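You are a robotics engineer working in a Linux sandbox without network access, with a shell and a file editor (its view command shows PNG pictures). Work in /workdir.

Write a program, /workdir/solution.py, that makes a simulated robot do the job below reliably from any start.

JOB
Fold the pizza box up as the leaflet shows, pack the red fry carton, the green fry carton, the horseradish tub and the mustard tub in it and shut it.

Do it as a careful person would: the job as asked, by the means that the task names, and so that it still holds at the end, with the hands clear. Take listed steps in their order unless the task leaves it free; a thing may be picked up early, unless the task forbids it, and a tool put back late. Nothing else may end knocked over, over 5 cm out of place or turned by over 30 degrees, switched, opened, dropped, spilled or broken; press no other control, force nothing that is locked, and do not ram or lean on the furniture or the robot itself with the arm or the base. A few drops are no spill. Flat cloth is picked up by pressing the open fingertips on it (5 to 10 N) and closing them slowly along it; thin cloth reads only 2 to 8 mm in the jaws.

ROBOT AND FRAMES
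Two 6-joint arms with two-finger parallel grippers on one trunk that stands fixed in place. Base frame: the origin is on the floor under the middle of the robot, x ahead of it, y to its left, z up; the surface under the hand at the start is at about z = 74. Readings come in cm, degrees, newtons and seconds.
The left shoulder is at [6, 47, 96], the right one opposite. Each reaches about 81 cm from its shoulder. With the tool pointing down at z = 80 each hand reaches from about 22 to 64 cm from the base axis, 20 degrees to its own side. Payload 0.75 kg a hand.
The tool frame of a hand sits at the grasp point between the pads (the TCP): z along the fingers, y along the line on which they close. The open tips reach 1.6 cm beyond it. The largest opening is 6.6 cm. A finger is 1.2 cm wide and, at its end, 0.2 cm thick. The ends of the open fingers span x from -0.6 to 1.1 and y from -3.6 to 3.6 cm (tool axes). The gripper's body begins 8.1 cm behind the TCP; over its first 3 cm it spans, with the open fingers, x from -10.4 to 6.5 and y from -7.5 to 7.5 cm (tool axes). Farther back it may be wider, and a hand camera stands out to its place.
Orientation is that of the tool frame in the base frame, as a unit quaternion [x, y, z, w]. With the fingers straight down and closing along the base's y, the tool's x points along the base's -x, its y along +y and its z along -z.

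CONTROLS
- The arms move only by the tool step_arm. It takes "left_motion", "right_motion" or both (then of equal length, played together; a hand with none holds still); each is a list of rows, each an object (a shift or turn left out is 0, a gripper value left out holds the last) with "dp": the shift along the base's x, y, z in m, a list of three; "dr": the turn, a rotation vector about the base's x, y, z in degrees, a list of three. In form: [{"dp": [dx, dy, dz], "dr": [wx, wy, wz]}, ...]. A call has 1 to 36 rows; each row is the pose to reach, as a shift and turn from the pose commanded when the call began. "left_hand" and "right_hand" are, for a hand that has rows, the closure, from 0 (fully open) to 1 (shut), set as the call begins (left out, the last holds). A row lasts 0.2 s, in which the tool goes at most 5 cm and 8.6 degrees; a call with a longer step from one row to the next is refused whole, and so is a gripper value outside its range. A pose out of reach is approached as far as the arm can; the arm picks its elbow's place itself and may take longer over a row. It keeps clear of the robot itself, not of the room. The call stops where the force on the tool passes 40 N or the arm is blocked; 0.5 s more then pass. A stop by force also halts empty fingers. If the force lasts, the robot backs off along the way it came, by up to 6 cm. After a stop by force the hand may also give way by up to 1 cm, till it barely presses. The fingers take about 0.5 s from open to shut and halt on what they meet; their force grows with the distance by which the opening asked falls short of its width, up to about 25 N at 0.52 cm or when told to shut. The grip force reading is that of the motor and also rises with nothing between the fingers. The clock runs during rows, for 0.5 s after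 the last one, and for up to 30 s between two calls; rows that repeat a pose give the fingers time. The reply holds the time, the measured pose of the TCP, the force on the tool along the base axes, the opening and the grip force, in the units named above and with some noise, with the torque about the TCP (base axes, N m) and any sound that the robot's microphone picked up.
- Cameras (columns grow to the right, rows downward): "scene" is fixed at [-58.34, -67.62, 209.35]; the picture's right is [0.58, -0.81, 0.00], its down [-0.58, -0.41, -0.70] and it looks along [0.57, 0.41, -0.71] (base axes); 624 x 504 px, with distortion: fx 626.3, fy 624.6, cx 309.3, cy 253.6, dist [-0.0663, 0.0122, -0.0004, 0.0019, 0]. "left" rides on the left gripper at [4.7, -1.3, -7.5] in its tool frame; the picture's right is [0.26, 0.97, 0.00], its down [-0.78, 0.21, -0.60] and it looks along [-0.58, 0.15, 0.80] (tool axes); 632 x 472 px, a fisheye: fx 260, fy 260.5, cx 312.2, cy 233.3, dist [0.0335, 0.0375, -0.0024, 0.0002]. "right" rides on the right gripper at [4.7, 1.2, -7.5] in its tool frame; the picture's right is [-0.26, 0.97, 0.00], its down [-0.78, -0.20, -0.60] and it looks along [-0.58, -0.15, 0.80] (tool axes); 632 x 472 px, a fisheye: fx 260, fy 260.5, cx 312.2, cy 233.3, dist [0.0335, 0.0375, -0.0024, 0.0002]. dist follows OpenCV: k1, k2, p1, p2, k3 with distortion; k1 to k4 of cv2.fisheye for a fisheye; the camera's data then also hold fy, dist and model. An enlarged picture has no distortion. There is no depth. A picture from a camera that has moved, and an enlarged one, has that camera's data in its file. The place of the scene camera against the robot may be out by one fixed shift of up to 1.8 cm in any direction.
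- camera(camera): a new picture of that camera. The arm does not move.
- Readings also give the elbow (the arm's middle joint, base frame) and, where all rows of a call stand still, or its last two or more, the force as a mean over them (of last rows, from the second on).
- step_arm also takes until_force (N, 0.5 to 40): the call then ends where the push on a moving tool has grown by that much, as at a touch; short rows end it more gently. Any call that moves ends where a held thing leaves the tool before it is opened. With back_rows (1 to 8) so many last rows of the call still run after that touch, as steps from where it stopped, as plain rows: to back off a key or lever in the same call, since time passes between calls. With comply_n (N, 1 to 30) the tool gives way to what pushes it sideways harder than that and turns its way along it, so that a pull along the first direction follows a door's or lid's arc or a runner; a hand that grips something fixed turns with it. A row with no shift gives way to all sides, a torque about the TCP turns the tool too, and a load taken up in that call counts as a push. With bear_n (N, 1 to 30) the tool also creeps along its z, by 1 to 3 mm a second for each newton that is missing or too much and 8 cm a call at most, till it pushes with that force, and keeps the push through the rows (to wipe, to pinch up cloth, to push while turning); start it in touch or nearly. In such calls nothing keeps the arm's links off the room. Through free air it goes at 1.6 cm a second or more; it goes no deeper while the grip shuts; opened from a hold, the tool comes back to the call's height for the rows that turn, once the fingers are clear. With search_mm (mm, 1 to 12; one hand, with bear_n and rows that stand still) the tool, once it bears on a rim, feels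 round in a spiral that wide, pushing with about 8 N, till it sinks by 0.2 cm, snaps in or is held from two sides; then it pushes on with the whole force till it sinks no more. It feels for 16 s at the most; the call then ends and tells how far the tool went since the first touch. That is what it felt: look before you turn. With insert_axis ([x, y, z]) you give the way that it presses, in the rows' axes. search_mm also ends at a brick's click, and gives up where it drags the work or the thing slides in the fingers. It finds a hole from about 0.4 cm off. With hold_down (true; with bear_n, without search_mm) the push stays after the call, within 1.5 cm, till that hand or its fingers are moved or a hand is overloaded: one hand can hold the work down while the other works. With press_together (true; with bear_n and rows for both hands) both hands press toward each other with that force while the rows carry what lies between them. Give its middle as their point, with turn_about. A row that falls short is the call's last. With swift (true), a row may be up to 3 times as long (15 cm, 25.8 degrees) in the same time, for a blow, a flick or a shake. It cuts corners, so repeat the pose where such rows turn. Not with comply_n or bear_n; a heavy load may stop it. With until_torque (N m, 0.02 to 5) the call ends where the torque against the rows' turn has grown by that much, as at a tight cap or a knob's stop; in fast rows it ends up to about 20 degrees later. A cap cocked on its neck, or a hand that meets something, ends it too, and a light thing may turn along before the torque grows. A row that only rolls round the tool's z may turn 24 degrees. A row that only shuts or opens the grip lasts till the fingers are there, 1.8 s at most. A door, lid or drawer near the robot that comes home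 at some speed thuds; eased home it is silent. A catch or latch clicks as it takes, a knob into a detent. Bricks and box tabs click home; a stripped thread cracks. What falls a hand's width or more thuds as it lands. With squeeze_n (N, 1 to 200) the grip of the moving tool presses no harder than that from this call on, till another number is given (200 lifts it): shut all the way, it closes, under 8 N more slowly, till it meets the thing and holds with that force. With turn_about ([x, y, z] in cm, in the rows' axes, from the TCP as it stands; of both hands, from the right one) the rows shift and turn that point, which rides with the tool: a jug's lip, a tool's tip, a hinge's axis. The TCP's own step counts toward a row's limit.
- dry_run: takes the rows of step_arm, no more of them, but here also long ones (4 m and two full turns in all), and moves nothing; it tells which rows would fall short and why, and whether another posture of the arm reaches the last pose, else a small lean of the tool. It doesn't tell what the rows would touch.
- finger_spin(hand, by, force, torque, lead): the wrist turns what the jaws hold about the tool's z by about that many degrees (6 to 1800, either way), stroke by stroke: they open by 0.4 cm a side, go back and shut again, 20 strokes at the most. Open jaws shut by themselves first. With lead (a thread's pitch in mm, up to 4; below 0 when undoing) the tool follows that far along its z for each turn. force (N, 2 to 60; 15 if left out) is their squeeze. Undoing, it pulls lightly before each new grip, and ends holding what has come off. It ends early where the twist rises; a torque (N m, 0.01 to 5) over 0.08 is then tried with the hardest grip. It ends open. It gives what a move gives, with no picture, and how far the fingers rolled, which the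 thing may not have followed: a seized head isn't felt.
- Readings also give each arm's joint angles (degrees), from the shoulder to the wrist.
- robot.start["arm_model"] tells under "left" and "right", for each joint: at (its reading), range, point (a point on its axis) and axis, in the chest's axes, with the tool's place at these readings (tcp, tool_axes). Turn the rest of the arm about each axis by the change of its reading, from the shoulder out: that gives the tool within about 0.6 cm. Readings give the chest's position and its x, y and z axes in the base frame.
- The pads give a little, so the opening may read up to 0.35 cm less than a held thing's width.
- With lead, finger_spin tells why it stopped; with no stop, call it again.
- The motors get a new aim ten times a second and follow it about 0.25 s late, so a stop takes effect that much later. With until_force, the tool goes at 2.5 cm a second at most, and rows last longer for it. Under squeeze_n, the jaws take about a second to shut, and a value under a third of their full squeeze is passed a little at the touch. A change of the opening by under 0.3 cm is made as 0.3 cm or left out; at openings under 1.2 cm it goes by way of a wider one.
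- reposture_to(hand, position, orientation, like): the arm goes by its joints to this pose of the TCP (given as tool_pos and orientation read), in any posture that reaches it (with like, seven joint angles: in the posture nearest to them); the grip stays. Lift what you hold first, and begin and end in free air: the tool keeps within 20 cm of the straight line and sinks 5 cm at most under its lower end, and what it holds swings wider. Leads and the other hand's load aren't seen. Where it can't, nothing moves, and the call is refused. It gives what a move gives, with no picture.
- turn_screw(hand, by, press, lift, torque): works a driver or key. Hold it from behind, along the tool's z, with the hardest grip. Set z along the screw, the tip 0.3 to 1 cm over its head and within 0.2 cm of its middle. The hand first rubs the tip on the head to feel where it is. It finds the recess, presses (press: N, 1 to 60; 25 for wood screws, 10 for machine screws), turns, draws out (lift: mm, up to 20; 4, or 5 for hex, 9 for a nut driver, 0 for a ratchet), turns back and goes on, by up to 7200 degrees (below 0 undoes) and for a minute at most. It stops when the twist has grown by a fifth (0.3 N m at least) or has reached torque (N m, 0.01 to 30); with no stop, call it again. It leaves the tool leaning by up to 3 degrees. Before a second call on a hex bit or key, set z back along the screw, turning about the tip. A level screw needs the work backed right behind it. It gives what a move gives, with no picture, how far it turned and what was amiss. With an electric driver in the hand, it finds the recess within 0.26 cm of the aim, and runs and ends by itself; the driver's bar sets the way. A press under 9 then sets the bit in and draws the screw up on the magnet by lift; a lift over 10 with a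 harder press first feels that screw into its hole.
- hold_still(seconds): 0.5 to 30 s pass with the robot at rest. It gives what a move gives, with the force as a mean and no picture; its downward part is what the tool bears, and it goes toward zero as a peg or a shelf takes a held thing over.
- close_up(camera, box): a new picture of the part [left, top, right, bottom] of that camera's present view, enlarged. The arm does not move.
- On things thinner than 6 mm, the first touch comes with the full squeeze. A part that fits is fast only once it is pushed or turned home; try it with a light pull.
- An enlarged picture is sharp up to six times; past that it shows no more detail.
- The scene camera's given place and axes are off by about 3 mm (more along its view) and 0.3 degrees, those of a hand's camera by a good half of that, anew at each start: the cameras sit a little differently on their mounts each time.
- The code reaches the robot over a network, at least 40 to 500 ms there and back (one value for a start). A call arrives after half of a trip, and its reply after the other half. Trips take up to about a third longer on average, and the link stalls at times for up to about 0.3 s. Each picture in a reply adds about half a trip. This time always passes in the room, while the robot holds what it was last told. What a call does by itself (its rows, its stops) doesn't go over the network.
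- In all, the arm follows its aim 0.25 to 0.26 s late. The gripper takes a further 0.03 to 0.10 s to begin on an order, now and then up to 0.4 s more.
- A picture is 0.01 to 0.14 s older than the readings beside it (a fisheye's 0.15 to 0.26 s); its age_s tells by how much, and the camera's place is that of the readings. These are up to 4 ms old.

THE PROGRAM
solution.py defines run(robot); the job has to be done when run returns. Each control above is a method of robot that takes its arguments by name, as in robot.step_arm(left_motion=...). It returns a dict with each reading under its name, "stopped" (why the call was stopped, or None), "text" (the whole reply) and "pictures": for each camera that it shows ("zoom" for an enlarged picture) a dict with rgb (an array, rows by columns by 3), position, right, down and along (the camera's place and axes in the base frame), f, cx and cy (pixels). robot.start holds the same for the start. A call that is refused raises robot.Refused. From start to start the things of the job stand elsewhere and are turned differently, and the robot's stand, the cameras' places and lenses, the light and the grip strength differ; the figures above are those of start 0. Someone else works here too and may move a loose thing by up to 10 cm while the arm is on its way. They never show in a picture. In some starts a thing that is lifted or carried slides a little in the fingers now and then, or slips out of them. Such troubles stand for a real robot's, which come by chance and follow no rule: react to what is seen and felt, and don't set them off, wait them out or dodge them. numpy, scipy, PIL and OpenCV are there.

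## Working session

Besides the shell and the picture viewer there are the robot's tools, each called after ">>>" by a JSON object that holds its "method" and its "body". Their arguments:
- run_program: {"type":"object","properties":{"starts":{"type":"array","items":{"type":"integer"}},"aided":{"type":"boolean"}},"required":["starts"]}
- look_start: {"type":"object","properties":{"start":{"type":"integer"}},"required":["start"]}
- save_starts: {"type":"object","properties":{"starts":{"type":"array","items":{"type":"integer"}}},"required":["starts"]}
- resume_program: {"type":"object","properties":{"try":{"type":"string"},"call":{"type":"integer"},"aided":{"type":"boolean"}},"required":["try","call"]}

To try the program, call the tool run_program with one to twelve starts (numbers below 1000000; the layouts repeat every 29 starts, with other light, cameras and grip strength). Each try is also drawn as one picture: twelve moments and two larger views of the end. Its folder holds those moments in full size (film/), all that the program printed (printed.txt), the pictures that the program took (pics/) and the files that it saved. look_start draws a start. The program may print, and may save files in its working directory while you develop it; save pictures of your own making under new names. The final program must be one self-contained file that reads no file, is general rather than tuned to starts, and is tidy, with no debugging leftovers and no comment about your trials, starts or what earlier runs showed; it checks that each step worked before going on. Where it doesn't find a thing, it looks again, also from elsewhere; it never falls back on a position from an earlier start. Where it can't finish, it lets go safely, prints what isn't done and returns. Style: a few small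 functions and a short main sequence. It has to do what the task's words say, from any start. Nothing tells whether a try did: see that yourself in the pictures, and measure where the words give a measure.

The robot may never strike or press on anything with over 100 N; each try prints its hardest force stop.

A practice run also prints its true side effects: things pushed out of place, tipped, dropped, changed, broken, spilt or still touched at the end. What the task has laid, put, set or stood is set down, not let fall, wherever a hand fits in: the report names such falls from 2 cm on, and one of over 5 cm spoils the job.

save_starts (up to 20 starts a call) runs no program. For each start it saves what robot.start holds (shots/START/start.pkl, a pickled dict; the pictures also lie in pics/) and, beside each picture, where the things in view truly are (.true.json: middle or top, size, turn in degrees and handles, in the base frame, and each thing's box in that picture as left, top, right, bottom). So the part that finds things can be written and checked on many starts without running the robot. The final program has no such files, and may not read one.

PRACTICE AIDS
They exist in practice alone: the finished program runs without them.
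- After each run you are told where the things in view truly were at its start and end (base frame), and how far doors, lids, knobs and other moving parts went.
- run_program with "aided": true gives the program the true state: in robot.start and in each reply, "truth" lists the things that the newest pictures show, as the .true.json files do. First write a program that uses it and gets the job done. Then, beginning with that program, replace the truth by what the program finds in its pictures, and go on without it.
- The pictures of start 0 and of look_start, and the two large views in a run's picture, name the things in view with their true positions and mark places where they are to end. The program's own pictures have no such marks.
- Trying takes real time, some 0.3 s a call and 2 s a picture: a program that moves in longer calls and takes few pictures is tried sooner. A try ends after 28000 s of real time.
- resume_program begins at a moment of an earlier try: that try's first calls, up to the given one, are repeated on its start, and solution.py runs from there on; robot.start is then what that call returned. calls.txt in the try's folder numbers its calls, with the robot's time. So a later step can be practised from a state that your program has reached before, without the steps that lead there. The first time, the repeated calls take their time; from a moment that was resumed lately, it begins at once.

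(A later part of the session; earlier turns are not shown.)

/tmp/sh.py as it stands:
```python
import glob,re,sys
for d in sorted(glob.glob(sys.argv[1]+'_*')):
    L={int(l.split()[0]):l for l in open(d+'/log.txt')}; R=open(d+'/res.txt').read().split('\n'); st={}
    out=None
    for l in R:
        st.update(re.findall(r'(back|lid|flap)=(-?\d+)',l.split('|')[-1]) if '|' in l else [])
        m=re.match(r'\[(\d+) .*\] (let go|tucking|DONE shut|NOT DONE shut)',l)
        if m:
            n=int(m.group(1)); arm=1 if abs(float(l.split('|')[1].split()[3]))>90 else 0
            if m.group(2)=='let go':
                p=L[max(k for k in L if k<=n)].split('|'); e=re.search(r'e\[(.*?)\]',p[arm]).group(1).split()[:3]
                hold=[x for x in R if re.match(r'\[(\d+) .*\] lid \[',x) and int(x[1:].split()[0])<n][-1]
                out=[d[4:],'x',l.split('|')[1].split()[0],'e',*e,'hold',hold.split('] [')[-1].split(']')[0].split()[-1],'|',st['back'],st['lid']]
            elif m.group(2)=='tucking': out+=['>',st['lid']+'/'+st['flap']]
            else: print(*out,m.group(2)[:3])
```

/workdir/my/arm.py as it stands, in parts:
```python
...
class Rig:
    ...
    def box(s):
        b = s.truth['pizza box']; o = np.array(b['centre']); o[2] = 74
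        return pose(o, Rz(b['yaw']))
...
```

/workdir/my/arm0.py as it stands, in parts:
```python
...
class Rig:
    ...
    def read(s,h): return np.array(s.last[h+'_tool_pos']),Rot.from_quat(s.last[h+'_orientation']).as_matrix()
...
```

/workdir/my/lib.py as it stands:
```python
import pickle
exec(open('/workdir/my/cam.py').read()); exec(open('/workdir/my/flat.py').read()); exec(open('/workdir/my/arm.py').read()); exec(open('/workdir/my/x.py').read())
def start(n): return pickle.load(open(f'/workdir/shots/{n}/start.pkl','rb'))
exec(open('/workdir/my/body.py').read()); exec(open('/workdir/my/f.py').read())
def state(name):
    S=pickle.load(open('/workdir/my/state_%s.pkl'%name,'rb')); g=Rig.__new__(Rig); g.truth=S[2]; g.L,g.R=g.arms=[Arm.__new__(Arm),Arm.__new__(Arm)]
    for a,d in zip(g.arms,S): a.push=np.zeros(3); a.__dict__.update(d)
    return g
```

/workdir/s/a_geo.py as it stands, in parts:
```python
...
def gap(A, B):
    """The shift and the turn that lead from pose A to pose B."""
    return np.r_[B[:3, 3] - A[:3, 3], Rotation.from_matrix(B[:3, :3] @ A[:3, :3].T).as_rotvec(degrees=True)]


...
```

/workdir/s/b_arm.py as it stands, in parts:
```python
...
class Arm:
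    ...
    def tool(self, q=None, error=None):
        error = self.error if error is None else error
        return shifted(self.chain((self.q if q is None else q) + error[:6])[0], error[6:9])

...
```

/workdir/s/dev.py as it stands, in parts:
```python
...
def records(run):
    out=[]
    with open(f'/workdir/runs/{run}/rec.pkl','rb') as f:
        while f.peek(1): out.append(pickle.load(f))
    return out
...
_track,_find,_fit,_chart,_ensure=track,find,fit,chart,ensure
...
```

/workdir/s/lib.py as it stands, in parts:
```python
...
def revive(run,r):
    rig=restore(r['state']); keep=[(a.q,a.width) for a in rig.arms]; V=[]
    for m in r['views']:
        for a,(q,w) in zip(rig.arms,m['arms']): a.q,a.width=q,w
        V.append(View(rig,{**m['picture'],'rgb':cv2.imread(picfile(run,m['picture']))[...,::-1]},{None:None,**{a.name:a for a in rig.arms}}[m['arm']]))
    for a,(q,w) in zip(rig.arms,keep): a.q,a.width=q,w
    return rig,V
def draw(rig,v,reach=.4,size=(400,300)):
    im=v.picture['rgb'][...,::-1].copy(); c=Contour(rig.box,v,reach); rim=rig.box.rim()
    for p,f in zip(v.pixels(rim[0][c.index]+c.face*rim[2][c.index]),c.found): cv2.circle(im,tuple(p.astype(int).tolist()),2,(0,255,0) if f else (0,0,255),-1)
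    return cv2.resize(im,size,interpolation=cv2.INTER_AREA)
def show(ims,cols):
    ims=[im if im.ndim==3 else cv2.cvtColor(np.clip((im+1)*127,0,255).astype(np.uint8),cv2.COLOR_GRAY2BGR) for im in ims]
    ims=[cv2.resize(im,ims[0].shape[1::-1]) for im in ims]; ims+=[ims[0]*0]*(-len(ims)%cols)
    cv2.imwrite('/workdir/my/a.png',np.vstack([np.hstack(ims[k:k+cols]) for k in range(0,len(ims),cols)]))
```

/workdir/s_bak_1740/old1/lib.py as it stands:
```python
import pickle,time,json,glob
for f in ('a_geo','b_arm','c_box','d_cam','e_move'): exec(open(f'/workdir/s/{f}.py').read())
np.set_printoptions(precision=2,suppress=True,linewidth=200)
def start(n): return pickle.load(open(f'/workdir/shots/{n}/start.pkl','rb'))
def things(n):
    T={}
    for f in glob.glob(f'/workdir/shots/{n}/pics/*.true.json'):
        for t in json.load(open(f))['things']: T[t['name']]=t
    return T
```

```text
truly, at the start (base frame, cm): pizza box middle [50.5, -3.0, 74.1], turned 6.0 degrees; red fry carton middle [39.4, -33.1, 75.2], turned -135.0 degrees; pizza box inside top [50.5, -2.8, 74.3], turned 6.0 degrees; green fry carton middle [59.8, -27.6, 75.2], turned 72.0 degrees; horseradish tub middle [29.2, 39.3, 75.3], turned 91.0 degrees; mustard tub middle [65.6, 38.3, 75.3], turned 5.0 degrees; pizza box left front ear middle [40.1, -16.4, 74.1], turned to -0.0 degrees (shut 90.0, open 0.0); pizza box left side middle [38.8, -4.3, 74.1], turned to 0.0 degrees (shut 90.0, open 0.0); pizza box left lid wing middle [37.2, 20.2, 74.1], turned to 0.0 degrees (shut 90.0, open 0.0); pizza box left back ear middle [37.5, 7.9, 74.1], turned to 0.0 degrees (shut 90.0, open 0.0); pizza box front wall middle [51.9, -15.2, 74.1], turned to -0.0 degrees (shut 90.0, open 0.0); pizza box wall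 top middle [52.2, -18.2, 74.1], turned to -0.0 degrees (shut 90.0, open 0.0); pizza box inner wall middle [52.5, -21.1, 74.1], turned to -0.0 degrees (shut 90.0, open 0.0); pizza box lid middle [47.9, 21.0, 74.1], turned to 0.0 degrees (shut 90.0, open 0.0); pizza box back wall middle [49.2, 9.3, 74.1], turned to -0.0 degrees (shut 90.0, open 0.0); pizza box lid flap middle [46.7, 32.3, 74.1], turned to 0.0 degrees (shut 90.0, open 0.0)
truly, at the end (base frame, cm): pizza box middle [36.6, -2.5, 74.1], turned -7.0 degrees; pizza box inside top [36.6, -2.3, 74.3], turned -7.0 degrees; blue peg tin middle [42.0, -46.0, 75.5], turned -90.0 degrees; clothes peg middle [41.0, -55.5, 74.5], turned -90.0 degrees; pizza box wall top middle [35.4, -11.8, 79.5], turned to 79.8 degrees (shut 90.0, open 0.0); breaded fry middle [37.3, 61.7, 75.3], turned -93.0 degrees; pizza box front wall middle [35.3, -12.1, 76.8], turned to 89.6 degrees (shut 90.0, open 0.0); pizza box inner wall middle [35.4, -11.4, 77.0], turned to 99.3 degrees (shut 90.0, open 0.0); pizza box left back ear middle [31.6, 7.5, 76.8], turned to 89.8 degrees (shut 90.0, open 0.0); breaded fry middle [37.3, 66.9, 75.3], turned -89.0 degrees; pizza box back wall middle [37.8, 7.2, 76.8], turned to 87.8 degrees (shut 90.0, open 0.0); breaded fry middle [50.7, 61.7, 75.3], turned -89.0 degrees; breaded fry middle [37.3, 72.1, 75.3], turned -92.0 degrees; pizza box lid middle [36.6, -1.8, 79.1], turned to 94.3 degrees (shut 90.0, open 0.0); steel fry tray middle [44.0, 69.5, 74.6], turned -90.0 degrees; pizza box left side middle [27.5, -1.3, 76.8], turned to 89.6 degrees (shut 90.0, open 0.0)
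truly, parts that move: pizza box left front ear turns from 90 (shut) to 0 (open) degrees: -0 at the start, -53.5 to 154.8 on the way, 89.6 at the end; pizza box left side turns from 90 (shut) to 0 (open) degrees: 0 at the start, 0 to 153.2 on the way, 89.6 at the end; pizza box left lid wing turns from 90 (shut) to 0 (open) degrees: 0 at the start, -0.1 to 172 on the way, 97.9 at the end; pizza box left back ear turns from 90 (shut) to 0 (open) degrees: 0 at the start, -53.4 to 172 on the way, 89.8 at the end; pizza box front wall turns from 90 (shut) to 0 (open) degrees: -0 at the start, -0.2 to 90.5 on the way, 89.6 at the end; pizza box wall top turns from 90 (shut) to 0 (open) degrees: -0 at the start, -0.1 to 94.7 on the way, 79.8 at the end; pizza box inner wall turns from 90 (shut) to 0 (open) degrees: -0 at the start, -0 to 110.5 on the way, 99.3 at the end; pizza box lid turns from 90 (shut) to 0 (open) degrees: 0 at the start, -11 to 94.3 on the way, 94.3 at the end

start 140: the program ran to its end; ended at 1287 s after 630 calls; force stops 0; side effects: none; picture: runs/085_start140/film.png
truly, at the start (base frame, cm): pizza box middle [39.2, 9.2, 74.1], turned 168.0 degrees; red fry carton middle [39.9, -34.8, 75.2], turned -78.0 degrees; pizza box inside top [39.2, 9.0, 74.3], turned 168.0 degrees; green fry carton middle [66.6, -32.6, 75.2], turned 164.0 degrees; horseradish tub middle [51.6, 45.3, 75.3], turned 72.0 degrees; mustard tub middle [32.6, 43.8, 75.3], turned -73.0 degrees; pizza box lid middle [34.0, -14.4, 74.1], turned to 0.0 degrees (shut 90.0, open 0.0); pizza box back wall middle [36.6, -2.9, 74.1], turned to -0.0 degrees (shut 90.0, open 0.0); pizza box right lid wing middle [23.4, -12.4, 74.1], turned to 0.0 degrees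 (shut 90.0, open 0.0); pizza box left lid wing middle [44.5, -17.1, 74.1], turned to 0.0 degrees (shut 90.0, open 0.0); pizza box right back ear middle [25.1, -0.2, 74.1], turned to 0.0 degrees (shut 90.0, open 0.0); pizza box left back ear middle [48.1, -5.3, 74.1], turned to 0.0 degrees (shut 90.0, open 0.0); pizza box lid flap middle [31.6, -25.5, 74.1], turned to 0.0 degrees (shut 90.0, open 0.0); pizza box wall top middle [42.5, 24.1, 74.1], turned to -0.0 degrees (shut 90.0, open 0.0); pizza box front wall middle [41.9, 21.2, 74.1], turned to -0.0 degrees (shut 90.0, open 0.0); pizza box inner wall middle [43.2, 27.0, 74.1], turned to -0.0 degrees (shut 90.0, open 0.0)
truly, at the end (base frame, cm): pizza box middle [35.7, 3.6, 74.1], turned -175.0 degrees; pizza box inside top [35.7, 3.5, 74.3], turned -175.0 degrees; blue peg tin middle [42.0, -51.0, 75.5], turned -90.0 degrees; breaded fry middle [37.3, 56.7, 75.3], turned -93.0 degrees; pizza box wall top middle [34.9, 13.0, 79.5], turned to 80.5 degrees (shut 90.0, open 0.0); pizza box right front ear middle [28.7, 12.4, 76.8], turned to 89.6 degrees (shut 90.0, open 0.0); pizza box front wall middle [34.9, 13.3, 76.8], turned to 89.5 degrees (shut 90.0, open 0.0); pizza box inner wall middle [34.9, 12.6, 77.0], turned to 98.6 degrees (shut 90.0, open 0.0); pizza box lid flap middle [35.0, 12.1, 76.6], turned to 85.5 degrees (shut 90.0, open 0.0); breaded fry middle [37.3, 61.9, 75.3], turned -89.0 degrees; pizza box left front ear middle [41.1, 13.5, 76.8], turned to 89.6 degrees (shut 90.0, open 0.0); breaded fry middle [50.7, 56.7, 75.3], turned -89.0 degrees; breaded fry middle [37.3, 67.1, 75.3], turned -92.0 degrees; pizza box right back ear middle [30.2, -6.2, 76.8], turned to 89.6 degrees (shut 90.0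, open 0.0); steel fry tray middle [44.0, 64.5, 74.6], turned -90.0 degrees; pizza box back wall middle [36.5, -6.1, 76.8], turned to 87.8 degrees (shut 90.0, open 0.0)
truly, parts that move: pizza box lid turns from 90 (shut) to 0 (open) degrees: 0 at the start, -7.7 to 94.3 on the way, 94.3 at the end; pizza box back wall turns from 90 (shut) to 0 (open) degrees: -0 at the start, -0 to 90.7 on the way, 87.8 at the end; pizza box right lid wing turns from 90 (shut) to 0 (open) degrees: 0 at the start, -0.2 to 172 on the way, 97.4 at the end; pizza box left lid wing turns from 90 (shut) to 0 (open) degrees: 0 at the start, 0 to 172 on the way, 98 at the end; pizza box right back ear turns from 90 (shut) to 0 (open) degrees: 0 at the start, -58.9 to 172 on the way, 89.6 at the end; pizza box left back ear turns from 90 (shut) to 0 (open) degrees: 0 at the start, -30 to 169 on the way, 89.6 at the end; pizza box lid flap turns from 90 (shut) to 0 (open) degrees: 0 at the start, -14.6 to 113.9 on the way, 85.5 at the end; pizza box wall top turns from 90 (shut) to 0 (open) degrees: -0 at the start, -0.1 to 96.7 on the way, 80.5 at the end

start 123: the program ran to its end; ended at 1095 s after 605 calls; force stops 1, the hardest at 52 N; side effects: none; picture: runs/085_start123/film.png
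truly, at the start (base frame, cm): pizza box middle [41.7, 9.4, 74.1], turned 177.0 degrees; red fry carton middle [42.0, -34.7, 75.2], turned 66.0 degrees; pizza box inside top [41.7, 9.3, 74.3], turned 177.0 degrees; green fry carton middle [73.6, -26.4, 75.2], turned -144.0 degrees; horseradish tub middle [42.8, 44.9, 75.3], turned 29.0 degrees; mustard tub middle [56.5, 46.0, 75.3], turned 98.0 degrees; pizza box right back ear middle [29.4, -2.3, 74.1], turned to 0.0 degrees (shut 90.0, open 0.0); pizza box right lid wing middle [29.8, -14.5, 74.1], turned to 0.0 degrees (shut 90.0, open 0.0); pizza box back wall middle [41.2, -2.9, 74.1], turned to -0.0 degrees (shut 90.0, open 0.0); pizza box lid middle [40.6, -14.7, 74.1], turned to 0.0 degrees (shut 90.0, open 0.0); pizza box left lid wing middle [51.4, -15.5, 74.1], turned to 0.0 degrees (shut 90.0, open 0.0); pizza box right side middle [29.9, 10.0, 74.1], turned to 0.0 degrees (shut 90.0, open 0.0); pizza box lid flap middle [40.1, -26.0, 74.1], turned to 0.0 degrees (shut 90.0, open 0.0); pizza box left back ear middle [53.0, -3.3, 74.1], turned to 0.0 degrees (shut 90.0, open 0.0); pizza box right front ear middle [30.5, 22.2, 74.1], turned to -0.0 degrees (shut 90.0, open 0.0); pizza box wall top middle [42.4, 24.7, 74.1], turned to -0.0 degrees (shut 90.0, open 0.0)
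truly, at the end (base frame, cm): pizza box middle [36.0, 4.0, 74.1], turned -174.0 degrees; pizza box inside top [36.1, 3.8, 74.3], turned -174.0 degrees; pizza box wall top middle [35.0, 13.3, 79.5], turned to 81.6 degrees (shut 90.0, open 0.0); pizza box right front ear middle [28.8, 12.6, 76.8], turned to 89.6 degrees (shut 90.0, open 0.0); pizza box front wall middle [35.0, 13.6, 76.8], turned to 89.5 degrees (shut 90.0, open 0.0); blue peg tin middle [47.0, -51.0, 75.5], turned -90.0 degrees; breaded fry middle [42.3, 56.7, 75.3], turned -93.0 degrees; pizza box inner wall middle [35.1, 12.9, 76.9], turned to 97.5 degrees (shut 90.0, open 0.0); pizza box lid flap middle [35.1, 12.5, 76.6], turned to 85.6 degrees (shut 90.0, open 0.0); breaded fry middle [42.3, 61.9, 75.3], turned -89.0 degrees; clothes peg middle [46.0, -60.5, 74.5], turned -90.0 degrees; pizza box right back ear middle [30.9, -6.0, 76.8], turned to 89.7 degrees (shut 90.0, open 0.0); breaded fry middle [42.3, 67.1, 75.3], turned -92.0 degrees; pizza box back wall middle [37.1, -5.7, 76.8], turned to 87.8 degrees (shut 90.0, open 0.0); pizza box lid middle [36.1, 3.3, 79.1], turned to 94.3 degrees (shut 90.0, open 0.0); pizza box right side middle [26.9, 3.0, 76.8], turned to 89.6 degrees (shut 90.0, open 0.0)
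truly, parts that move: pizza box right back ear turns from 90 (shut) to 0 (open) degrees: 0 at the start, -38.7 to 172 on the way, 89.7 at the end; pizza box right lid wing turns from 90 (shut) to 0 (open) degrees: 0 at the start, -0.1 to 172 on the way, 97.5 at the end; pizza box back wall turns from 90 (shut) to 0 (open) degrees: -0 at the start, -0 to 90.7 on the way, 87.8 at the end; pizza box lid turns from 90 (shut) to 0 (open) degrees: 0 at the start, -6.9 to 94.3 on the way, 94.3 at the end; pizza box left lid wing turns from 90 (shut) to 0 (open) degrees: 0 at the start, 0 to 172 on the way, 97.9 at the end; pizza box right side turns from 90 (shut) to 0 (open) degrees: 0 at the start, 0 to 149.3 on the way, 89.6 at the end; pizza box lid flap turns from 90 (shut) to 0 (open) degrees: 0 at the start, -20.3 to 116.8 on the way, 85.6 at the end; pizza box left back ear turns from 90 (shut) to 0 (open) degrees: 0 at the start, -58.2 to 169 on the way, 89.8 at the end
```

```bash
cd /workdir/runs && python3 /tmp/sh.py '085'; grep -E 'TROUBLE|NOT DONE|STOP|ERROR' 085_*/res.txt | cut -c1-260; sed -n '/^-- [0-9]* pack red/,$p' 085_start135/res.txt | cut -c1-200 | head -70
```

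```text
start121 x 36.2 e 0.3 -0.2 -0. hold 15. | 90 68 > 71/115 > 83/112 > 92/88 > 92/88 DON
start123 x 36.2 e 0.5 -0.4 -0. hold 11. | 90 68 > 75/110 > 83/110 > 92/88 > 92/88 DON
start128 x 35.8 e 0.5 -0.3 0.1 hold 15. | 89 66 > 71/111 > 82/110 > 90/89 > 93/87 DON
start129 x 40.8 e 0.3 -0.1 0.5 hold 18. | 90 67 > 72/110 > 83/110 > 92/88 > 94/86 DON
start132 x 35.6 e 0.3 0. 0.1 hold 12. | 90 68 > 68/113 > 82/110 > 91/89 > 94/86 DON
start134 x 35.7 e 0.4 -0.5 -0.1 hold 10. | 90 70 > 73/116 > 82/116 > 85/114 > 89/92 DON
start138 x 36.6 e 0.4 0.5 0. hold 9. | 90 68 > 76/103 > 84/105 > 93/87 > 93/87 DON
start140 x 35.8 e 0.2 -0.2 0. hold -0. | 90 67 > 74/110 > 83/112 > 92/88 > 94/86 DON
start141 x 37.0 e 0.4 -0.4 -0. hold 16. | 90 66 > 68/112 > 81/109 > 90/89 > 94/86 DON
start142 x 35.8 e 0.4 -0.4 0.1 hold 15. | 90 67 > 75/108 > 83/110 > 92/88 > 92/88 DON
start144 x 35.9 e 0.3 -0.3 -0.5 hold 10. | 91 75 > 75/114 > 82/116 > 82/116 > 82/116 DON
085_start123/res.txt:STOP stopped in row 1 (right hand): the force on the tool passed its limit at 52 N (the readings are from after the
085_start128/res.txt:STOP stopped in row 4 (right hand): the held thing left the tool; the commanded pose is now the measured one
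085_start128/res.txt:[577 1049s] NOT DONE pack horseradish tub | 35.8 3.7 74.1 -171.0 
085_start129/res.txt:STOP stopped in row 2 (left hand): the held thing left the tool; the commanded pose is now the measured one
085_start129/res.txt:[293 535s] TROUBLE Failed('the right arm cannot reach [59.  2. 81.]') [('push_ear', 1222), ('approach', 808), ('travel', 783)] | 44.2 11.5 74.1 -170.0  S-=88 FE-=90 BE-=41
085_start129/res.txt:STOP stopped in row 1 (left hand): the force on the tool passed its limit at 40 N (the readings are from after the 
085_start129/res.txt:[573 1037s] NOT DONE pack green fry carton | 40.9 1.6 74.1 -178.0 
085_start134/res.txt:[469 952s] NOT DONE pack green fry carton | 35.7 3.2 74.1 -172.0 
085_start135/res.txt:[467 851s] TROUBLE Failed('the work does not stay in its place') [('pack', 1650), ('shove', 1616), ('approach', 819)] | 39.1 3.2 74.1 -175.0 
085_start135/res.txt:[492 887s] TROUBLE Failed('the work does not stay in its place') [('pack', 1650), ('shove', 1616), ('approach', 819)] | 39.1 3.2 74.1 -175.0 
085_start135/res.txt:[517 922s] TROUBLE Failed('the work does not stay in its place') [('pack', 1650), ('shove', 1616), ('approach', 819)] | 39.1 3.2 74.1 -175.0 
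085_start135/res.txt:[542 957s] TROUBLE Failed('the work does not stay in its place') [('pack', 1650), ('shove', 1616), ('approach', 819)] | 39.1 3.2 74.1 -175.0 
085_start135/res.txt:[567 993s] TROUBLE Failed('the work does not stay in its place') [('pack', 1650), ('shove', 1616), ('approach', 819)] | 39.1 3.2 74.1 -175.0 
085_start138/res.txt:[492 1023s] NOT DONE pack green fry carton | 36.4 -2.7 74.1 -7.0 
085_start141/res.txt:STOP stopped in row 2 (left hand): the force on the tool passed its limit at 40 N (the readings are from after the 
085_start141/res.txt:[548 1080s] TROUBLE Failed('no posture reaches the work') [('shut', 1382), ('lower_lid', 1351), ('choose', 763)] | 36.8 3.2 74.1 -173.0  front=90
085_start142/res.txt:STOP stopped in row 2 (left hand): the held thing left the tool; the commanded pose is now the measured one
-- 418 pack red fry carton
slide left (array([0. , 0. , 0.4]), 30, 0, -1)
[431 790s] dragged | 39.1 3.2 74.1 -175.0  back=33
find red fry carton 0.91 [ 48.2 -38.2  -4. ]
   true [48.2, -38.5, 75.2]  in box [-5.43 42.33  0.  ] off [ 0.   0.3 -1. ] 
transfer red fry carton (180, 0, 10, -1) [41.45 -9.68 96.57]
[438 808s] gripped 5.02 | 39.1 3.2 74.1 -175.0  lid=-2
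[439 816s] over 5.02 | 39.1 3.2 74.1 -175.0 
slipped red fry carton 0.8 [0.3 0.  0. ] 0.29879246797569636
find red fry carton 0.92 [39.41 -0.17  6.  ]
   true [39.7, -0.6, 75.5]  in box [-0.27  3.84  0.3 ] off [-0.29  0.43  1.  ] 
[450 829s] set down | 39.1 3.2 74.1 -175.0 
shove (10, -1)
[467 851s] TROUBLE Failed('the work does not stay in its place') [('pack', 1650), ('shove', 1616), ('approach', 819)] | 39.1 3.2 74.1 -175.0 
shove (10, -1)
[492 887s] TROUBLE Failed('the work does not stay in its place') [('pack', 1650), ('shove', 1616), ('approach', 819)] | 39.1 3.2 74.1 -175.0 
shove (10, -1)
[517 922s] TROUBLE Failed('the work does not stay in its place') [('pack', 1650), ('shove', 1616), ('approach', 819)] | 39.1 3.2 74.1 -175.0 
  seen off 526 [-0.17  0.15 -0.19] 0.95 W+ 91/98
shove (10, -1)
[542 957s] TROUBLE Failed('the work does not stay in its place') [('pack', 1650), ('shove', 1616), ('approach', 819)] | 39.1 3.2 74.1 -175.0 
  seen off 551 [-0.17  0.14 -0.18] 0.95 W+ 89/98 FE+ 83/90
shove (10, -1)
[567 993s] TROUBLE Failed('the work does not stay in its place') [('pack', 1650), ('shove', 1616), ('approach', 819)] | 39.1 3.2 74.1 -175.0 
  seen off 576 [-0.17  0.14 -0.17] 0.95 W+ 87/98 FE+ 82/90
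```

```bash
cd /workdir/runs && awk '$1>=448 && $1<=468' 085_start135/log.txt | cut -c1-200; cat > /tmp/q.py <<'E'
exec(open('/workdir/s/lib.py').read())
run='085_start135'; R=[r for r in records(run) if r['kind']=='track' and 445<r['state']['n']<470]; ims=[]
for r in R:
    rig,V=revive(run,r); a=rig.arms[0]; t0=a.tool(); e0=a.error.copy(); sh=_track(rig,V,r['expect'],r['sure'])
    print(r['state']['n'],sh,rig.box.place,a.q,gap(t0,a.tool()),gap(a.tool(a.q,a.learnt),a.tool())); ims+=[draw(rig,v,size=(480,360)) for v in V[:2]]
show(ims[:8],4)
E
python3 /tmp/q.py
```

```text
448 827.6 l [26.54 38.05 96.36] e[-0.5  0.1  0.4 -0.4 -0.9 -0.3] F[ 2.  0. -0.] w6.57 | r [39.2  -0.22 83.56] e[ 0.  -0.   0.2  0.3  0.2  0.4] F[-1.  0. -5.] w6.23 | 
450 829.1 l [26.55 38.09 96.36] e[-0.4  0.1  0.4 -0.4 -0.9 -0.2] F[ 1. -1.  0.] w6.57 | r [39.26 -0.14 83.82] e[0.1 0.  0.5 0.5 0.  0.3] F[-2. -2. -4.] w6.23 | 
451 833.0 l [26.55 38.09 96.4 ] e[-0.4  0.1  0.4 -0.5 -1.  -0.2] F[ 1. -1.  0.] w6.57 | r [ 26.92 -37.76  96.62] e[-0.1  0.2  0.6  0.4 -1.4  0.2] F[5. 3. 2.] w6.61 | 
452 836.6 l [39.11  4.07 81.02] e[ 0.1 -0.1  0.4 -0.4  0.2 -0.2] F[-6.  8.  2.] w6.57 | r [ 26.89 -37.82  96.57] e[-0.1  0.2  0.6  0.3 -1.3  0.2] F[5. 3. 1.] w6.61 | 
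455 838.0 l [39.13  4.04 81.03] e[ 0.1 -0.1  0.4 -0.5  0.1 -0.4] F[-5.  8.  2.] w6.57 | r [ 26.87 -37.82  96.52] e[-0.1  0.2  0.5  0.3 -1.3  0.2] F[4. 4. 1.] w6.61 | 
456 841.0 l [39.52  4.3  81.14] e[ 0.5  0.1  0.5 -0.4 -0.2 -0.3] F[ 0. -1.  3.] w6.57 | r [ 26.87 -37.83  96.56] e[-0.1  0.2  0.6  0.4 -1.4  0.2] F[4. 3. 0.] w6.61 | 
459 842.3 l [39.49  4.34 81.09] e[ 0.4  0.2  0.5 -0.3 -0.2 -0.3] F[ 1. -1.  2.] w6.57 | r [ 26.87 -37.83  96.56] e[-0.1  0.2  0.6  0.4 -1.4  0.2] F[ 4.  3. -1.] w6.61 | 
460 845.1 l [39.21  4.11 81.09] e[ 0.2 -0.   0.5 -0.4 -0.  -0.2] F[-6.  9.  2.] w6.57 | r [ 26.83 -37.85  96.51] e[-0.2  0.2  0.5  0.4 -1.3  0.2] F[4. 3. 1.] w6.61 | 
463 846.5 l [39.24  4.06 81.14] e[ 0.2 -0.1  0.5 -0.5 -0.1 -0.2] F[-7.  8.  3.] w6.57 | r [ 26.83 -37.85  96.51] e[-0.2  0.2  0.5  0.4 -1.3  0.2] F[3. 3. 0.] w6.61 | 
464 849.4 l [39.38  4.26 81.03] e[ 0.3  0.1  0.4 -0.4 -0.2 -0.2] F[ 1. -1.  2.] w6.57 | r [ 26.84 -37.89  96.51] e[-0.2  0.1  0.5  0.4 -1.3  0.1] F[ 3.  3. -0.] w6.61 | 
467 850.7 l [39.37  4.28 80.93] e[ 0.3  0.1  0.3 -0.3 -0.1 -0.2] F[ 1. -1.  2.] w6.57 | r [ 26.84 -37.89  96.55] e[-0.2  0.1  0.5  0.4 -1.4  0.1] F[ 3.  2. -0.] w6.61 | 
468 854.8 l [39.5   6.26 88.39] e[ 0.1  0.2 -0.1 -0.   0.2 -0.3] F[-0. -0. -5.] w6.57 | r [ 26.8  -37.91  96.49] e[-0.2  0.1  0.5  0.4 -1.3  0.1] F[ 3.  2. -0.] w6.61 | 
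454 0.9427480916030534 [ 38.92   3.34 184.82] [ 50.6  42.5  74.2   6.6  55.  -44.4] [-0.04 -0.98  0.29 -2.51 -0.29 -0.17] [-0.16 -1.06  0.1  -2.51 -0.17  0.13]
458 0.9427480916030534 [ 38.92   3.32 184.82] [ 50.   42.5  74.2   4.4  56.8 -43.7] [-0.07  1.12 -0.2   2.56  0.42 -0.3 ] [-0.24  0.05 -0.14  0.03  0.29 -0.24]
462 0.9389312977099237 [ 38.92   3.34 184.82] [ 50.6  42.7  73.8   6.2  54.9 -43.7] [-0.04 -1.02  0.42 -2.23 -0.01  0.9 ] [-0.28 -0.97  0.28 -2.2   0.26  0.66]
466 0.9427480916030534 [ 38.91   3.32 184.82] [ 50.1  42.7  74.5   4.5  55.9 -44.3] [ 0.09  1.06 -0.42  2.26 -0.06 -0.9 ] [-0.2   0.08 -0.16  0.05  0.19 -0.25]
```

View /workdir/my/a.png

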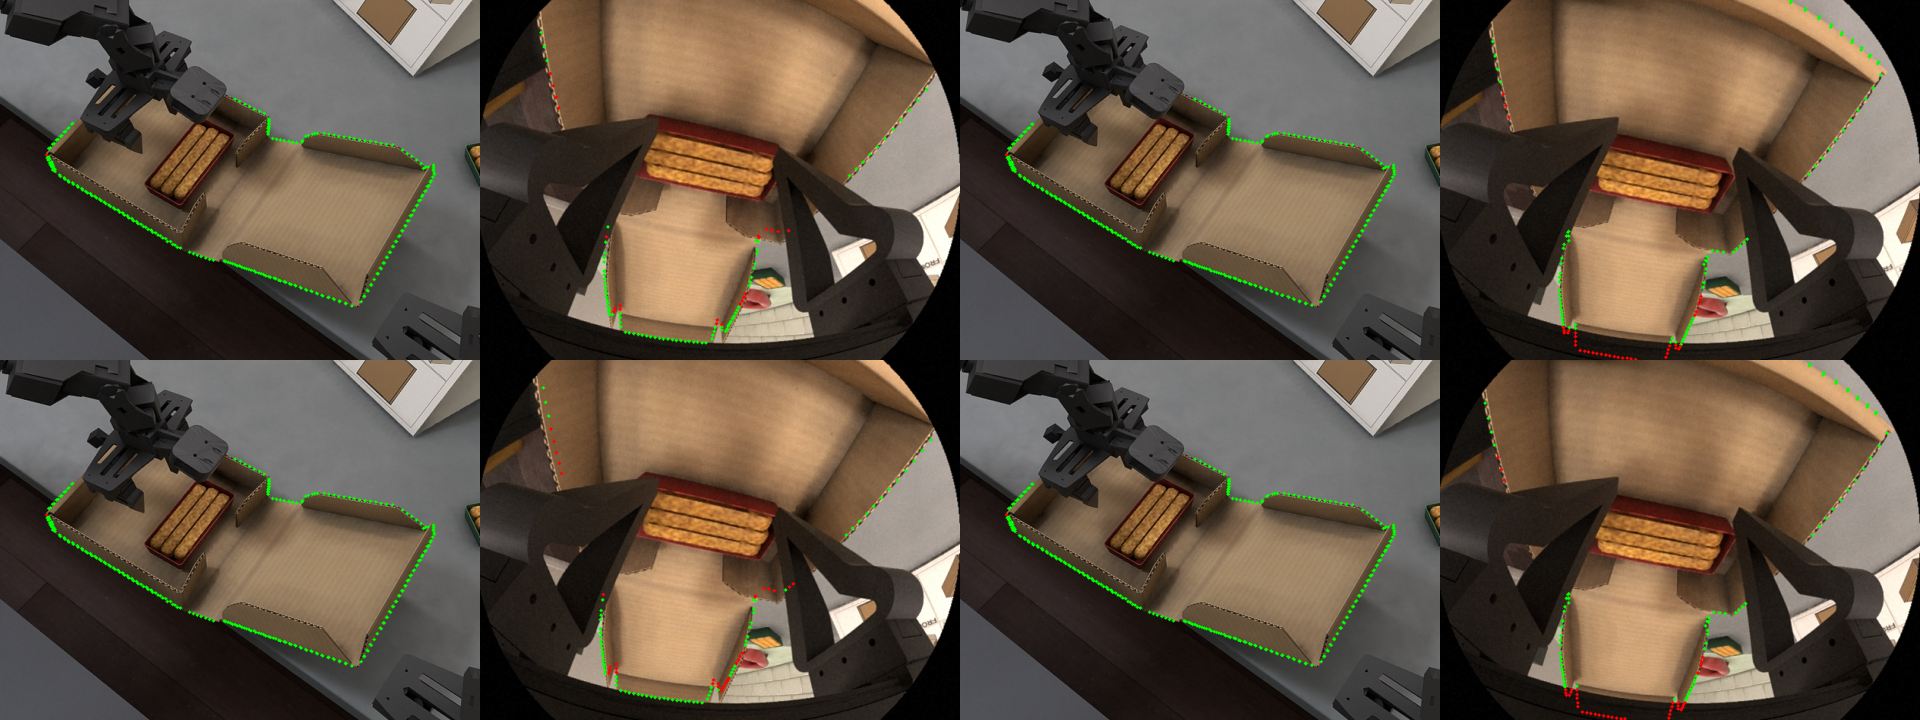

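```bash
cd /workdir/runs && for r in 128 129 142; do echo "=== $r"; grep -B7 -A22 'held thing left' 085_start$r/res.txt | cut -c1-190; done
```

```text
=== 128
-- 346 raise_lid back
lid pry (0, -1, 0)
[354 657s] taken 5.72 | 39.3 9.9 74.1 -178.0 
  seen off 360 [ 0.15 -0.17  0.05] 0.76 flap 0/15
[360 665s] pried False | 39.3 10.0 74.1 -178.0  flap=15
  seen off 364 [ 0.17 -0.15 -0.02] 0.74 flap 0/15
[368 678s] taken 4.97 | 39.3 10.0 74.1 -178.0  flap=17
STOP stopped in row 4 (right hand): the held thing left the tool; the commanded pose is now the measured one
hold (240, 15, 1)
[384 700s] pried True | 39.4 10.2 74.1 -178.0  flap=39
lid sweep (-1, -10)
[394 728s] DONE raise_lid back | 39.4 10.2 74.1 -178.0  back=90
-- 394 fold_wing ('wing', 1)
hold (240, 15, 1)
bend ('wing', 1) (1, 10, 4.6)
[410 752s] pinched 0.17 | 39.4 10.3 74.1 -177.0  back=34
[411 760s] rolled 0.23 [-2. -2. -1.] | 39.3 10.2 74.1 -176.0  back=40 lid=-9 flap=-6 W+=126
[416 766s] bent | 39.3 10.2 74.1 -176.0  back=36 lid=-6 flap=9 W+=70
crimp ('wing', 1) (-1, 15)
[423 781s] biting | 39.3 10.2 74.1 -176.0  back=42 W+=88
[424 783s] biting | 39.3 10.2 74.1 -176.0  lid=-4 W+=119
[425 787s] shut 0.55 [-7. -5.  3.] | 39.5 10.5 74.1 -175.0  back=47 lid=-13 W+=172
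[429 791s] DONE fold_wing ('wing', 1) | 39.5 10.5 74.1 -175.0  back=36 W+=98
-- 429 fold_wing ('wing', -1)
bend ('wing', -1) (1, 10, -4.6)
[437 807s] pinched 0.17 | 39.5 10.5 74.1 -175.0  lid=-6
[438 814s] rolled 0.2 [ 8.  4. -3.] | 39.5 10.5 74.1 -175.0  back=33 lid=-4 flap=-19 W-=126
[443 821s] bent | 39.5 10.5 74.1 -175.0  back=36 lid=-8 flap=5 W-=70
crimp ('wing', -1) (-1, 5)
[450 835s] biting | 39.5 10.5 74.1 -175.0  back=40 lid=-5 W-=90
=== 129
[238 452s] squeezed 2.35 [-4.  3.  1.] | 42.4 10.5 74.1 -177.0 
[239 454s] squeezed 2.32 [-2.  2. 13.] | 42.4 10.5 74.1 -177.0  top=94 inner=68
[240 455s] squeezed 2.3 [-2.  2.  1.] | 42.5 10.5 74.1 -177.0 
[241 457s] squeezed 2.14 [ 0. -0.  7.] | 42.5 10.5 74.1 -178.0  top=88 inner=75
[242 460s] pushed 16 2.21 [-1. -4. 21.] | 42.5 10.5 74.1 -178.0 
[243 461s] pushed 23 2.3 [-3. -2. 24.] | 42.5 10.5 74.1 -178.0 
[244 463s] pushed 30 2.32 [ 6. -9. 27.] | 42.5 10.5 74.1 -178.0  inner=77
STOP stopped in row 2 (left hand): the held thing left the tool; the commanded pose is now the measured one
[247 468s] squeezed 0.85 [ 1. -1. -9.] | 42.7 10.5 74.5 -178.0 2 top=70 inner=110 back=2
[248 470s] pushed 16 0.85 [-3.  2. 11.] | 42.5 10.6 74.1 -178.0  top=76 inner=104 back=-0
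TEXT heard: click, click
[249 472s] pushed 23 0.85 [ 0. -1. 18.] | 42.5 10.6 74.1 -178.0  top=80 inner=100
[254 477s] DONE roll_front inner | 42.4 10.8 74.1 -178.0 
-- 254 push_ear ('back ear', 1)
hold (240, 15, 1)
ear (270, 20, 1)
[273 509s] ear top | 42.4 10.8 74.1 -178.0  S+=89 BE+=172
[278 515s] DONE push_ear ('back ear', 1) | 42.4 10.8 74.1 -178.0  BE+=100
-- 278 push_ear ('back ear', -1)
ear (240, 40, -1)
  seen off 283 [ 0.32  0.25 -0.1 ] 0.83 BE- -24/35
  seen off 288 [ 0.29  0.23 -0.59] 0.84 BE- -24/38
  seen off 293 [ 0.28  0.16 -0.44] 0.74 BE- -24/41
[293 535s] TROUBLE Failed('the right arm cannot reach [59.  2. 81.]') [('push_ear', 1222), ('approach', 808), ('travel', 783)] | 44.2 11.5 74.1 -170.0  S-=88 FE-=90 BE-=41
slide left (array([0. , 0. , 0.4]), 90, 0, -1)
  seen off 306 [ 0.32  0.12 -0.51] 0.82 BE- -24/16
slide right (array([ 0. , 27. ,  0.4]), 165, 0, 1)
[320 590s] dragged | 44.9 10.3 74.2 172.0  BE-=16
slide left (array([0. , 0. , 0.4]), 90, 0, -1)
  seen off 325 [0.34 0.16 0.25] 0.80 BE- -24/16
=== 142
[262 545s] squeezed 2.24 [-3.  2.  1.] | 39.0 11.0 74.1 -176.0 
[263 547s] squeezed 2.24 [-5.  4. 11.] | 39.0 11.0 74.1 -176.0  inner=68
[264 549s] squeezed 2.18 [-5.  4.  1.] | 39.0 11.0 74.1 -176.0  top=91 inner=71
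[265 551s] squeezed 2.18 [ 1. -1.  7.] | 39.0 11.0 74.1 -176.0 
[266 553s] pushed 16 2.31 [-0. -3. 22.] | 39.0 11.0 74.1 -176.0 
[267 555s] pushed 23 2.34 [ 0. -4. 24.] | 39.0 11.0 74.1 -176.0  inner=73
[268 557s] pushed 30 2.41 [ 4. -8. 23.] | 39.0 11.1 74.1 -176.0  top=87 inner=76
STOP stopped in row 2 (left hand): the held thing left the tool; the commanded pose is now the measured one
[271 563s] squeezed 0.82 [-5.  7. -1.] | 39.0 11.1 74.3 -176.0 1 top=70 inner=110
[272 565s] pushed 16 0.86 [ 2. -2. 15.] | 39.0 11.0 74.1 -176.0  top=77 inner=103
TEXT heard: click, click
[273 567s] pushed 23 0.86 [ 3. -3. 19.] | 39.0 11.0 74.1 -176.0  top=80 inner=100
  seen off 278 [ 0.41 -0.09 -0.18] 0.92
[278 573s] DONE roll_front inner | 38.9 11.2 74.2 -176.0 
-- 278 push_ear ('back ear', 1)
hold (240, 15, 1)
  seen off 284 [ 0.4   0.01 -0.15] 0.91
ear (270, 20, 1)
  seen off 293 [ 0.43  0.   -0.24] 0.92
[297 606s] ear top | 39.0 11.1 74.1 -176.0  BE+=172
[302 613s] DONE push_ear ('back ear', 1) | 39.0 11.1 74.1 -176.0  BE+=100
-- 302 push_ear ('back ear', -1)
ear (270, 40, 1)
[311 633s] ear top | 39.0 11.1 74.1 -176.0  BE-=170
  seen off 316 [ 0.45 -0.05 -0.41] 0.86
[316 639s] DONE push_ear ('back ear', -1) | 39.0 11.1 74.1 -176.0  BE-=98
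-- 316 raise_lid back
lid pry (0, -1, 0)
  seen off 320 [ 0.49 -0.03 -0.51] 0.80
[324 654s] taken 5.68 | 39.0 11.1 74.1 -176.0 
```

```bash
cd /workdir/runs && for r in 134 138; do echo "=== $r"; grep -B14 -A16 'NOT DONE pack' 085_start$r/res.txt | cut -c1-190; done; echo; grep -B5 -A12 'TROUBLE' 085_start141/res.txt | cut -c1-190;  grep -B22 -A12 'TROUBLE' 085_start129/res.txt | cut -c1-190; grep -B8 -A8 'STOP' 085_start123/res.txt | cut -c1-190
```

```text
=== 134
[444 901s] set down | 35.7 3.2 74.1 -172.0 
shove (10, -1)
find red fry carton 0.81 [36.72 -2.53  8.  ]
   true [36.8, -3.1, 75.5]  in box [-0.21  6.39  0.3 ] off [-0.08  0.57  0.  ] 
[458 926s] shoved | 35.7 3.2 74.1 -172.0  BE+=91 BE-=91
[458 926s] DONE pack red fry carton | 35.7 3.2 74.1 -172.0 
-- 458 pack green fry carton
find green fry carton 0.83 [ 59. -28.  48.]
   true [59.1, -28.2, 75.2]  in box [-18.8   34.35   0.  ] off [-0.1  0.2 -1. ] 
transfer green fry carton (180, 0, 10, -1) [ 56.28 -11.83  89.07]
[466 948s] gripped 0.0 | 35.7 3.2 74.1 -172.0 
find green fry carton 0.7 [ 64.6 -31.6  48. ]
   true [65.0, -31.7, 75.2]  in box [-24.16  38.64   0.  ] off [-0.4  0.1 -1. ] 
[469 952s] set down | 35.7 3.2 74.1 -172.0 
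[469 952s] NOT DONE pack green fry carton | 35.7 3.2 74.1 -172.0 
room green fry carton [ 64.6 -31.6] [ 56.6 -29.6]
slide right (array([3. , 0. , 2.4]), 150, 20, -1)
find green fry carton 0.73 [ 64.8 -31.2  48. ]
   true [65.0, -31.7, 75.2]  in box [-24.16  38.64   0.  ] off [-0.2  0.5 -1. ] 
find green fry carton 0.76 [ 56.4 -29.8  48. ]
   true [56.7, -30.1, 75.2]  in box [-16.16  35.9    0.  ] off [-0.3  0.3 -1. ] 
find green fry carton 0.88 [ 56.6 -30.   48. ]
   true [56.7, -30.1, 75.2]  in box [-16.16  35.9    0.  ] off [-0.1  0.1 -1. ] 
transfer green fry carton (0, 0, 10, 1) [ 51.01 -12.67  88.98]
[486 982s] gripped 5.06 | 35.7 3.2 74.1 -172.0 
[488 992s] over 5.06 | 35.7 3.2 74.1 -172.0 
slipped green fry carton 0.7 [-0.3  0.   0. ] 0.2966619227461441
find green fry carton 0.91 [35.59  4.14  8.  ]
   true [35.7, 3.8, 75.5]  in box [-0.08 -0.59  0.3 ] off [-0.11  0.34 -1.  ] 
[499 1007s] set down | 35.7 3.2 74.1 -172.0 
shove (10, -1)
=== 138
[463 978s] over 5.09 | 36.4 -2.7 74.1 -7.0 
slipped red fry carton 0.76 [-0.  0.  0.] -8.744167253312526e-14
find red fry carton 0.92 [ 36.67   0.78 174.  ]
   true [37.0, 0.8, 75.5]  in box [0.17 3.55 0.3 ] off [-0.33 -0.02  1.  ] 
[475 995s] set down | 36.4 -2.7 74.1 -7.0 
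shove (10, -1)
  seen off 486 [-0.41 -0.03 -0.68] 0.88
find red fry carton 0.81 [ 37.04   3.36 172.  ]
   true [37.3, 3.4, 75.5]  in box [0.15 6.16 0.3 ] off [-0.26 -0.04  0.  ] 
[488 1015s] shoved | 36.4 -2.7 74.1 -7.0  BE+=92 BE-=92
[488 1015s] DONE pack red fry carton | 36.4 -2.7 74.1 -7.0 
-- 488 pack green fry carton
find green fry carton 0.81 [43.  44.9 10. ]
   true [43.6, 45.3, 75.2]  in box [ 1.3  48.52  0.  ] off [-0.6 -0.4  0. ] 
[492 1023s] NOT DONE pack green fry carton | 36.4 -2.7 74.1 -7.0 
find green fry carton 0.89 [43.  45.1 10. ]
   true [43.6, 45.3, 75.2]  in box [ 1.3  48.52  0.  ] off [-0.6 -0.2  0. ] 
transfer green fry carton (180, 180, 10, -1) [37.64  8.56 96.57]
[498 1036s] gripped 5.02 | 36.4 -2.7 74.1 -7.0 
[500 1045s] over 5.02 | 36.4 -2.7 74.1 -7.0 
slipped green fry carton 0.75 [0.3  0.15 0.  ] 0.2776591373350568
find green fry carton 0.89 [ 35.87  -3.42 174.  ]
   true [36.3, -3.5, 75.5]  in box [-0.   -0.81  0.3 ] off [-0.43  0.08  1.  ] 
[512 1062s] set down | 36.4 -2.7 74.1 -7.0 
shove (10, -1)
find green fry carton 0.63 [ 36.08  -2.62 170.  ]
   true [36.4, -2.1, 75.5]  in box [-0.07  0.6   0.3 ] off [-0.32 -0.52 -3.  ] 
[525 1086s] shoved | 36.4 -2.7 74.1 -7.0 
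[525 1086s] DONE pack green fry carton | 36.4 -2.7 74.1 -7.0 
-- 525 pack horseradish tub
find horseradish tub 0.83 [28.8 39.3  0. ]

[541 1066s] set down | 36.8 3.2 74.1 -173.0 
[541 1066s] DONE pack mustard tub | 36.8 3.2 74.1 -173.0 
-- 541 shut lid
hold (270, 45, 1)
  seen off 545 [-0.78  0.12 -0.26] 0.90
[548 1080s] TROUBLE Failed('no posture reaches the work') [('shut', 1382), ('lower_lid', 1351), ('choose', 763)] | 36.8 3.2 74.1 -173.0  front=90
  seen off 556 [-0.83  0.5   0.39] 0.92
hold (270, 45, 1)
  seen off 560 [-0.85  0.54  0.39] 0.92
shut (-1, 0)
  seen off 568 [-0.88  0.38  0.34] 0.90
[571 1126s] lid [ 5. -1. -6.] [-5.  4. 17.] | 37.0 3.0 74.1 -174.0 
[572 1128s] lid [ 6. -0. -7.] [-6.  4. 17.] | 37.0 3.0 74.1 -174.0 
[573 1129s] lid [ 5. -1. -5.] [-5.  4. 16.] | 37.0 3.0 74.1 -174.0 
[574 1131s] lid [-1. -1. -6.] [-5.  5. 17.] | 37.0 3.0 74.1 -174.0 
[575 1132s] lid [-0. -2. -5.] [-5.  4. 16.] | 37.0 3.0 74.1 -174.0  lid=1
[576 1134s] lid [-1. -2. -3.] [-5.  3. 15.] | 37.0 3.0 74.1 -174.0 
[577 1136s] lid [-4. -5.  3.] [-4.  4. 16.] | 37.0 3.0 74.1 -174.0  back=66 lid=3
[239 454s] squeezed 2.32 [-2.  2. 13.] | 42.4 10.5 74.1 -177.0  top=94 inner=68
[240 455s] squeezed 2.3 [-2.  2.  1.] | 42.5 10.5 74.1 -177.0 
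[241 457s] squeezed 2.14 [ 0. -0.  7.] | 42.5 10.5 74.1 -178.0  top=88 inner=75
[242 460s] pushed 16 2.21 [-1. -4. 21.] | 42.5 10.5 74.1 -178.0 
[243 461s] pushed 23 2.3 [-3. -2. 24.] | 42.5 10.5 74.1 -178.0 
[244 463s] pushed 30 2.32 [ 6. -9. 27.] | 42.5 10.5 74.1 -178.0  inner=77
STOP stopped in row 2 (left hand): the held thing left the tool; the commanded pose is now the measured one
[247 468s] squeezed 0.85 [ 1. -1. -9.] | 42.7 10.5 74.5 -178.0 2 top=70 inner=110 back=2
[248 470s] pushed 16 0.85 [-3.  2. 11.] | 42.5 10.6 74.1 -178.0  top=76 inner=104 back=-0
TEXT heard: click, click
[249 472s] pushed 23 0.85 [ 0. -1. 18.] | 42.5 10.6 74.1 -178.0  top=80 inner=100
[254 477s] DONE roll_front inner | 42.4 10.8 74.1 -178.0 
-- 254 push_ear ('back ear', 1)
hold (240, 15, 1)
ear (270, 20, 1)
[273 509s] ear top | 42.4 10.8 74.1 -178.0  S+=89 BE+=172
[278 515s] DONE push_ear ('back ear', 1) | 42.4 10.8 74.1 -178.0  BE+=100
-- 278 push_ear ('back ear', -1)
ear (240, 40, -1)
  seen off 283 [ 0.32  0.25 -0.1 ] 0.83 BE- -24/35
  seen off 288 [ 0.29  0.23 -0.59] 0.84 BE- -24/38
  seen off 293 [ 0.28  0.16 -0.44] 0.74 BE- -24/41
[293 535s] TROUBLE Failed('the right arm cannot reach [59.  2. 81.]') [('push_ear', 1222), ('approach', 808), ('travel', 783)] | 44.2 11.5 74.1 -170.0  S-=88 FE-=90 BE-=41
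slide left (array([0. , 0. , 0.4]), 90, 0, -1)
  seen off 306 [ 0.32  0.12 -0.51] 0.82 BE- -24/16
slide right (array([ 0. , 27. ,  0.4]), 165, 0, 1)
[320 590s] dragged | 44.9 10.3 74.2 172.0  BE-=16
slide left (array([0. , 0. , 0.4]), 90, 0, -1)
  seen off 325 [0.34 0.16 0.25] 0.80 BE- -24/16
slide right (array([ 0. , 27. ,  0.4]), 150, 0, 1)
[339 621s] dragged | 43.3 9.5 74.1 178.0 
hold (285, 15, 1)
ear (240, 50, 1)
  seen off 351 [0.28 0.21 0.2 ] 0.77 BE- -24/16
[355 652s] ear top | 43.3 9.5 74.1 178.0  BE-=172
[269 495s] DONE push_ear ('back ear', 1) | 39.7 10.4 74.1 -177.0  BE+=100
-- 269 push_ear ('back ear', -1)
ear (270, 40, 1)
[278 514s] ear top | 39.8 10.4 74.1 -177.0  BE-=169
[283 520s] DONE push_ear ('back ear', -1) | 39.8 10.4 74.1 -177.0  BE-=97
-- 283 raise_lid back
lid pry (0, -1, 0)
[291 535s] taken 5.52 | 39.8 10.4 74.1 -177.0 
STOP stopped in row 1 (right hand): the force on the tool passed its limit at 52 N (the readings are from after the
hold (240, 15, 1)
[306 553s] pried False | 40.0 10.6 74.1 -176.0  flap=2
[315 566s] taken 5.6 | 40.0 10.6 74.1 -176.0 
[322 576s] pried True | 40.0 10.7 74.1 -176.0  flap=23
lid sweep (-1, -10)
[332 606s] DONE raise_lid back | 40.0 10.7 74.1 -176.0  back=91
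-- 332 fold_wing ('wing', 1)
hold (240, 15, 1)
```

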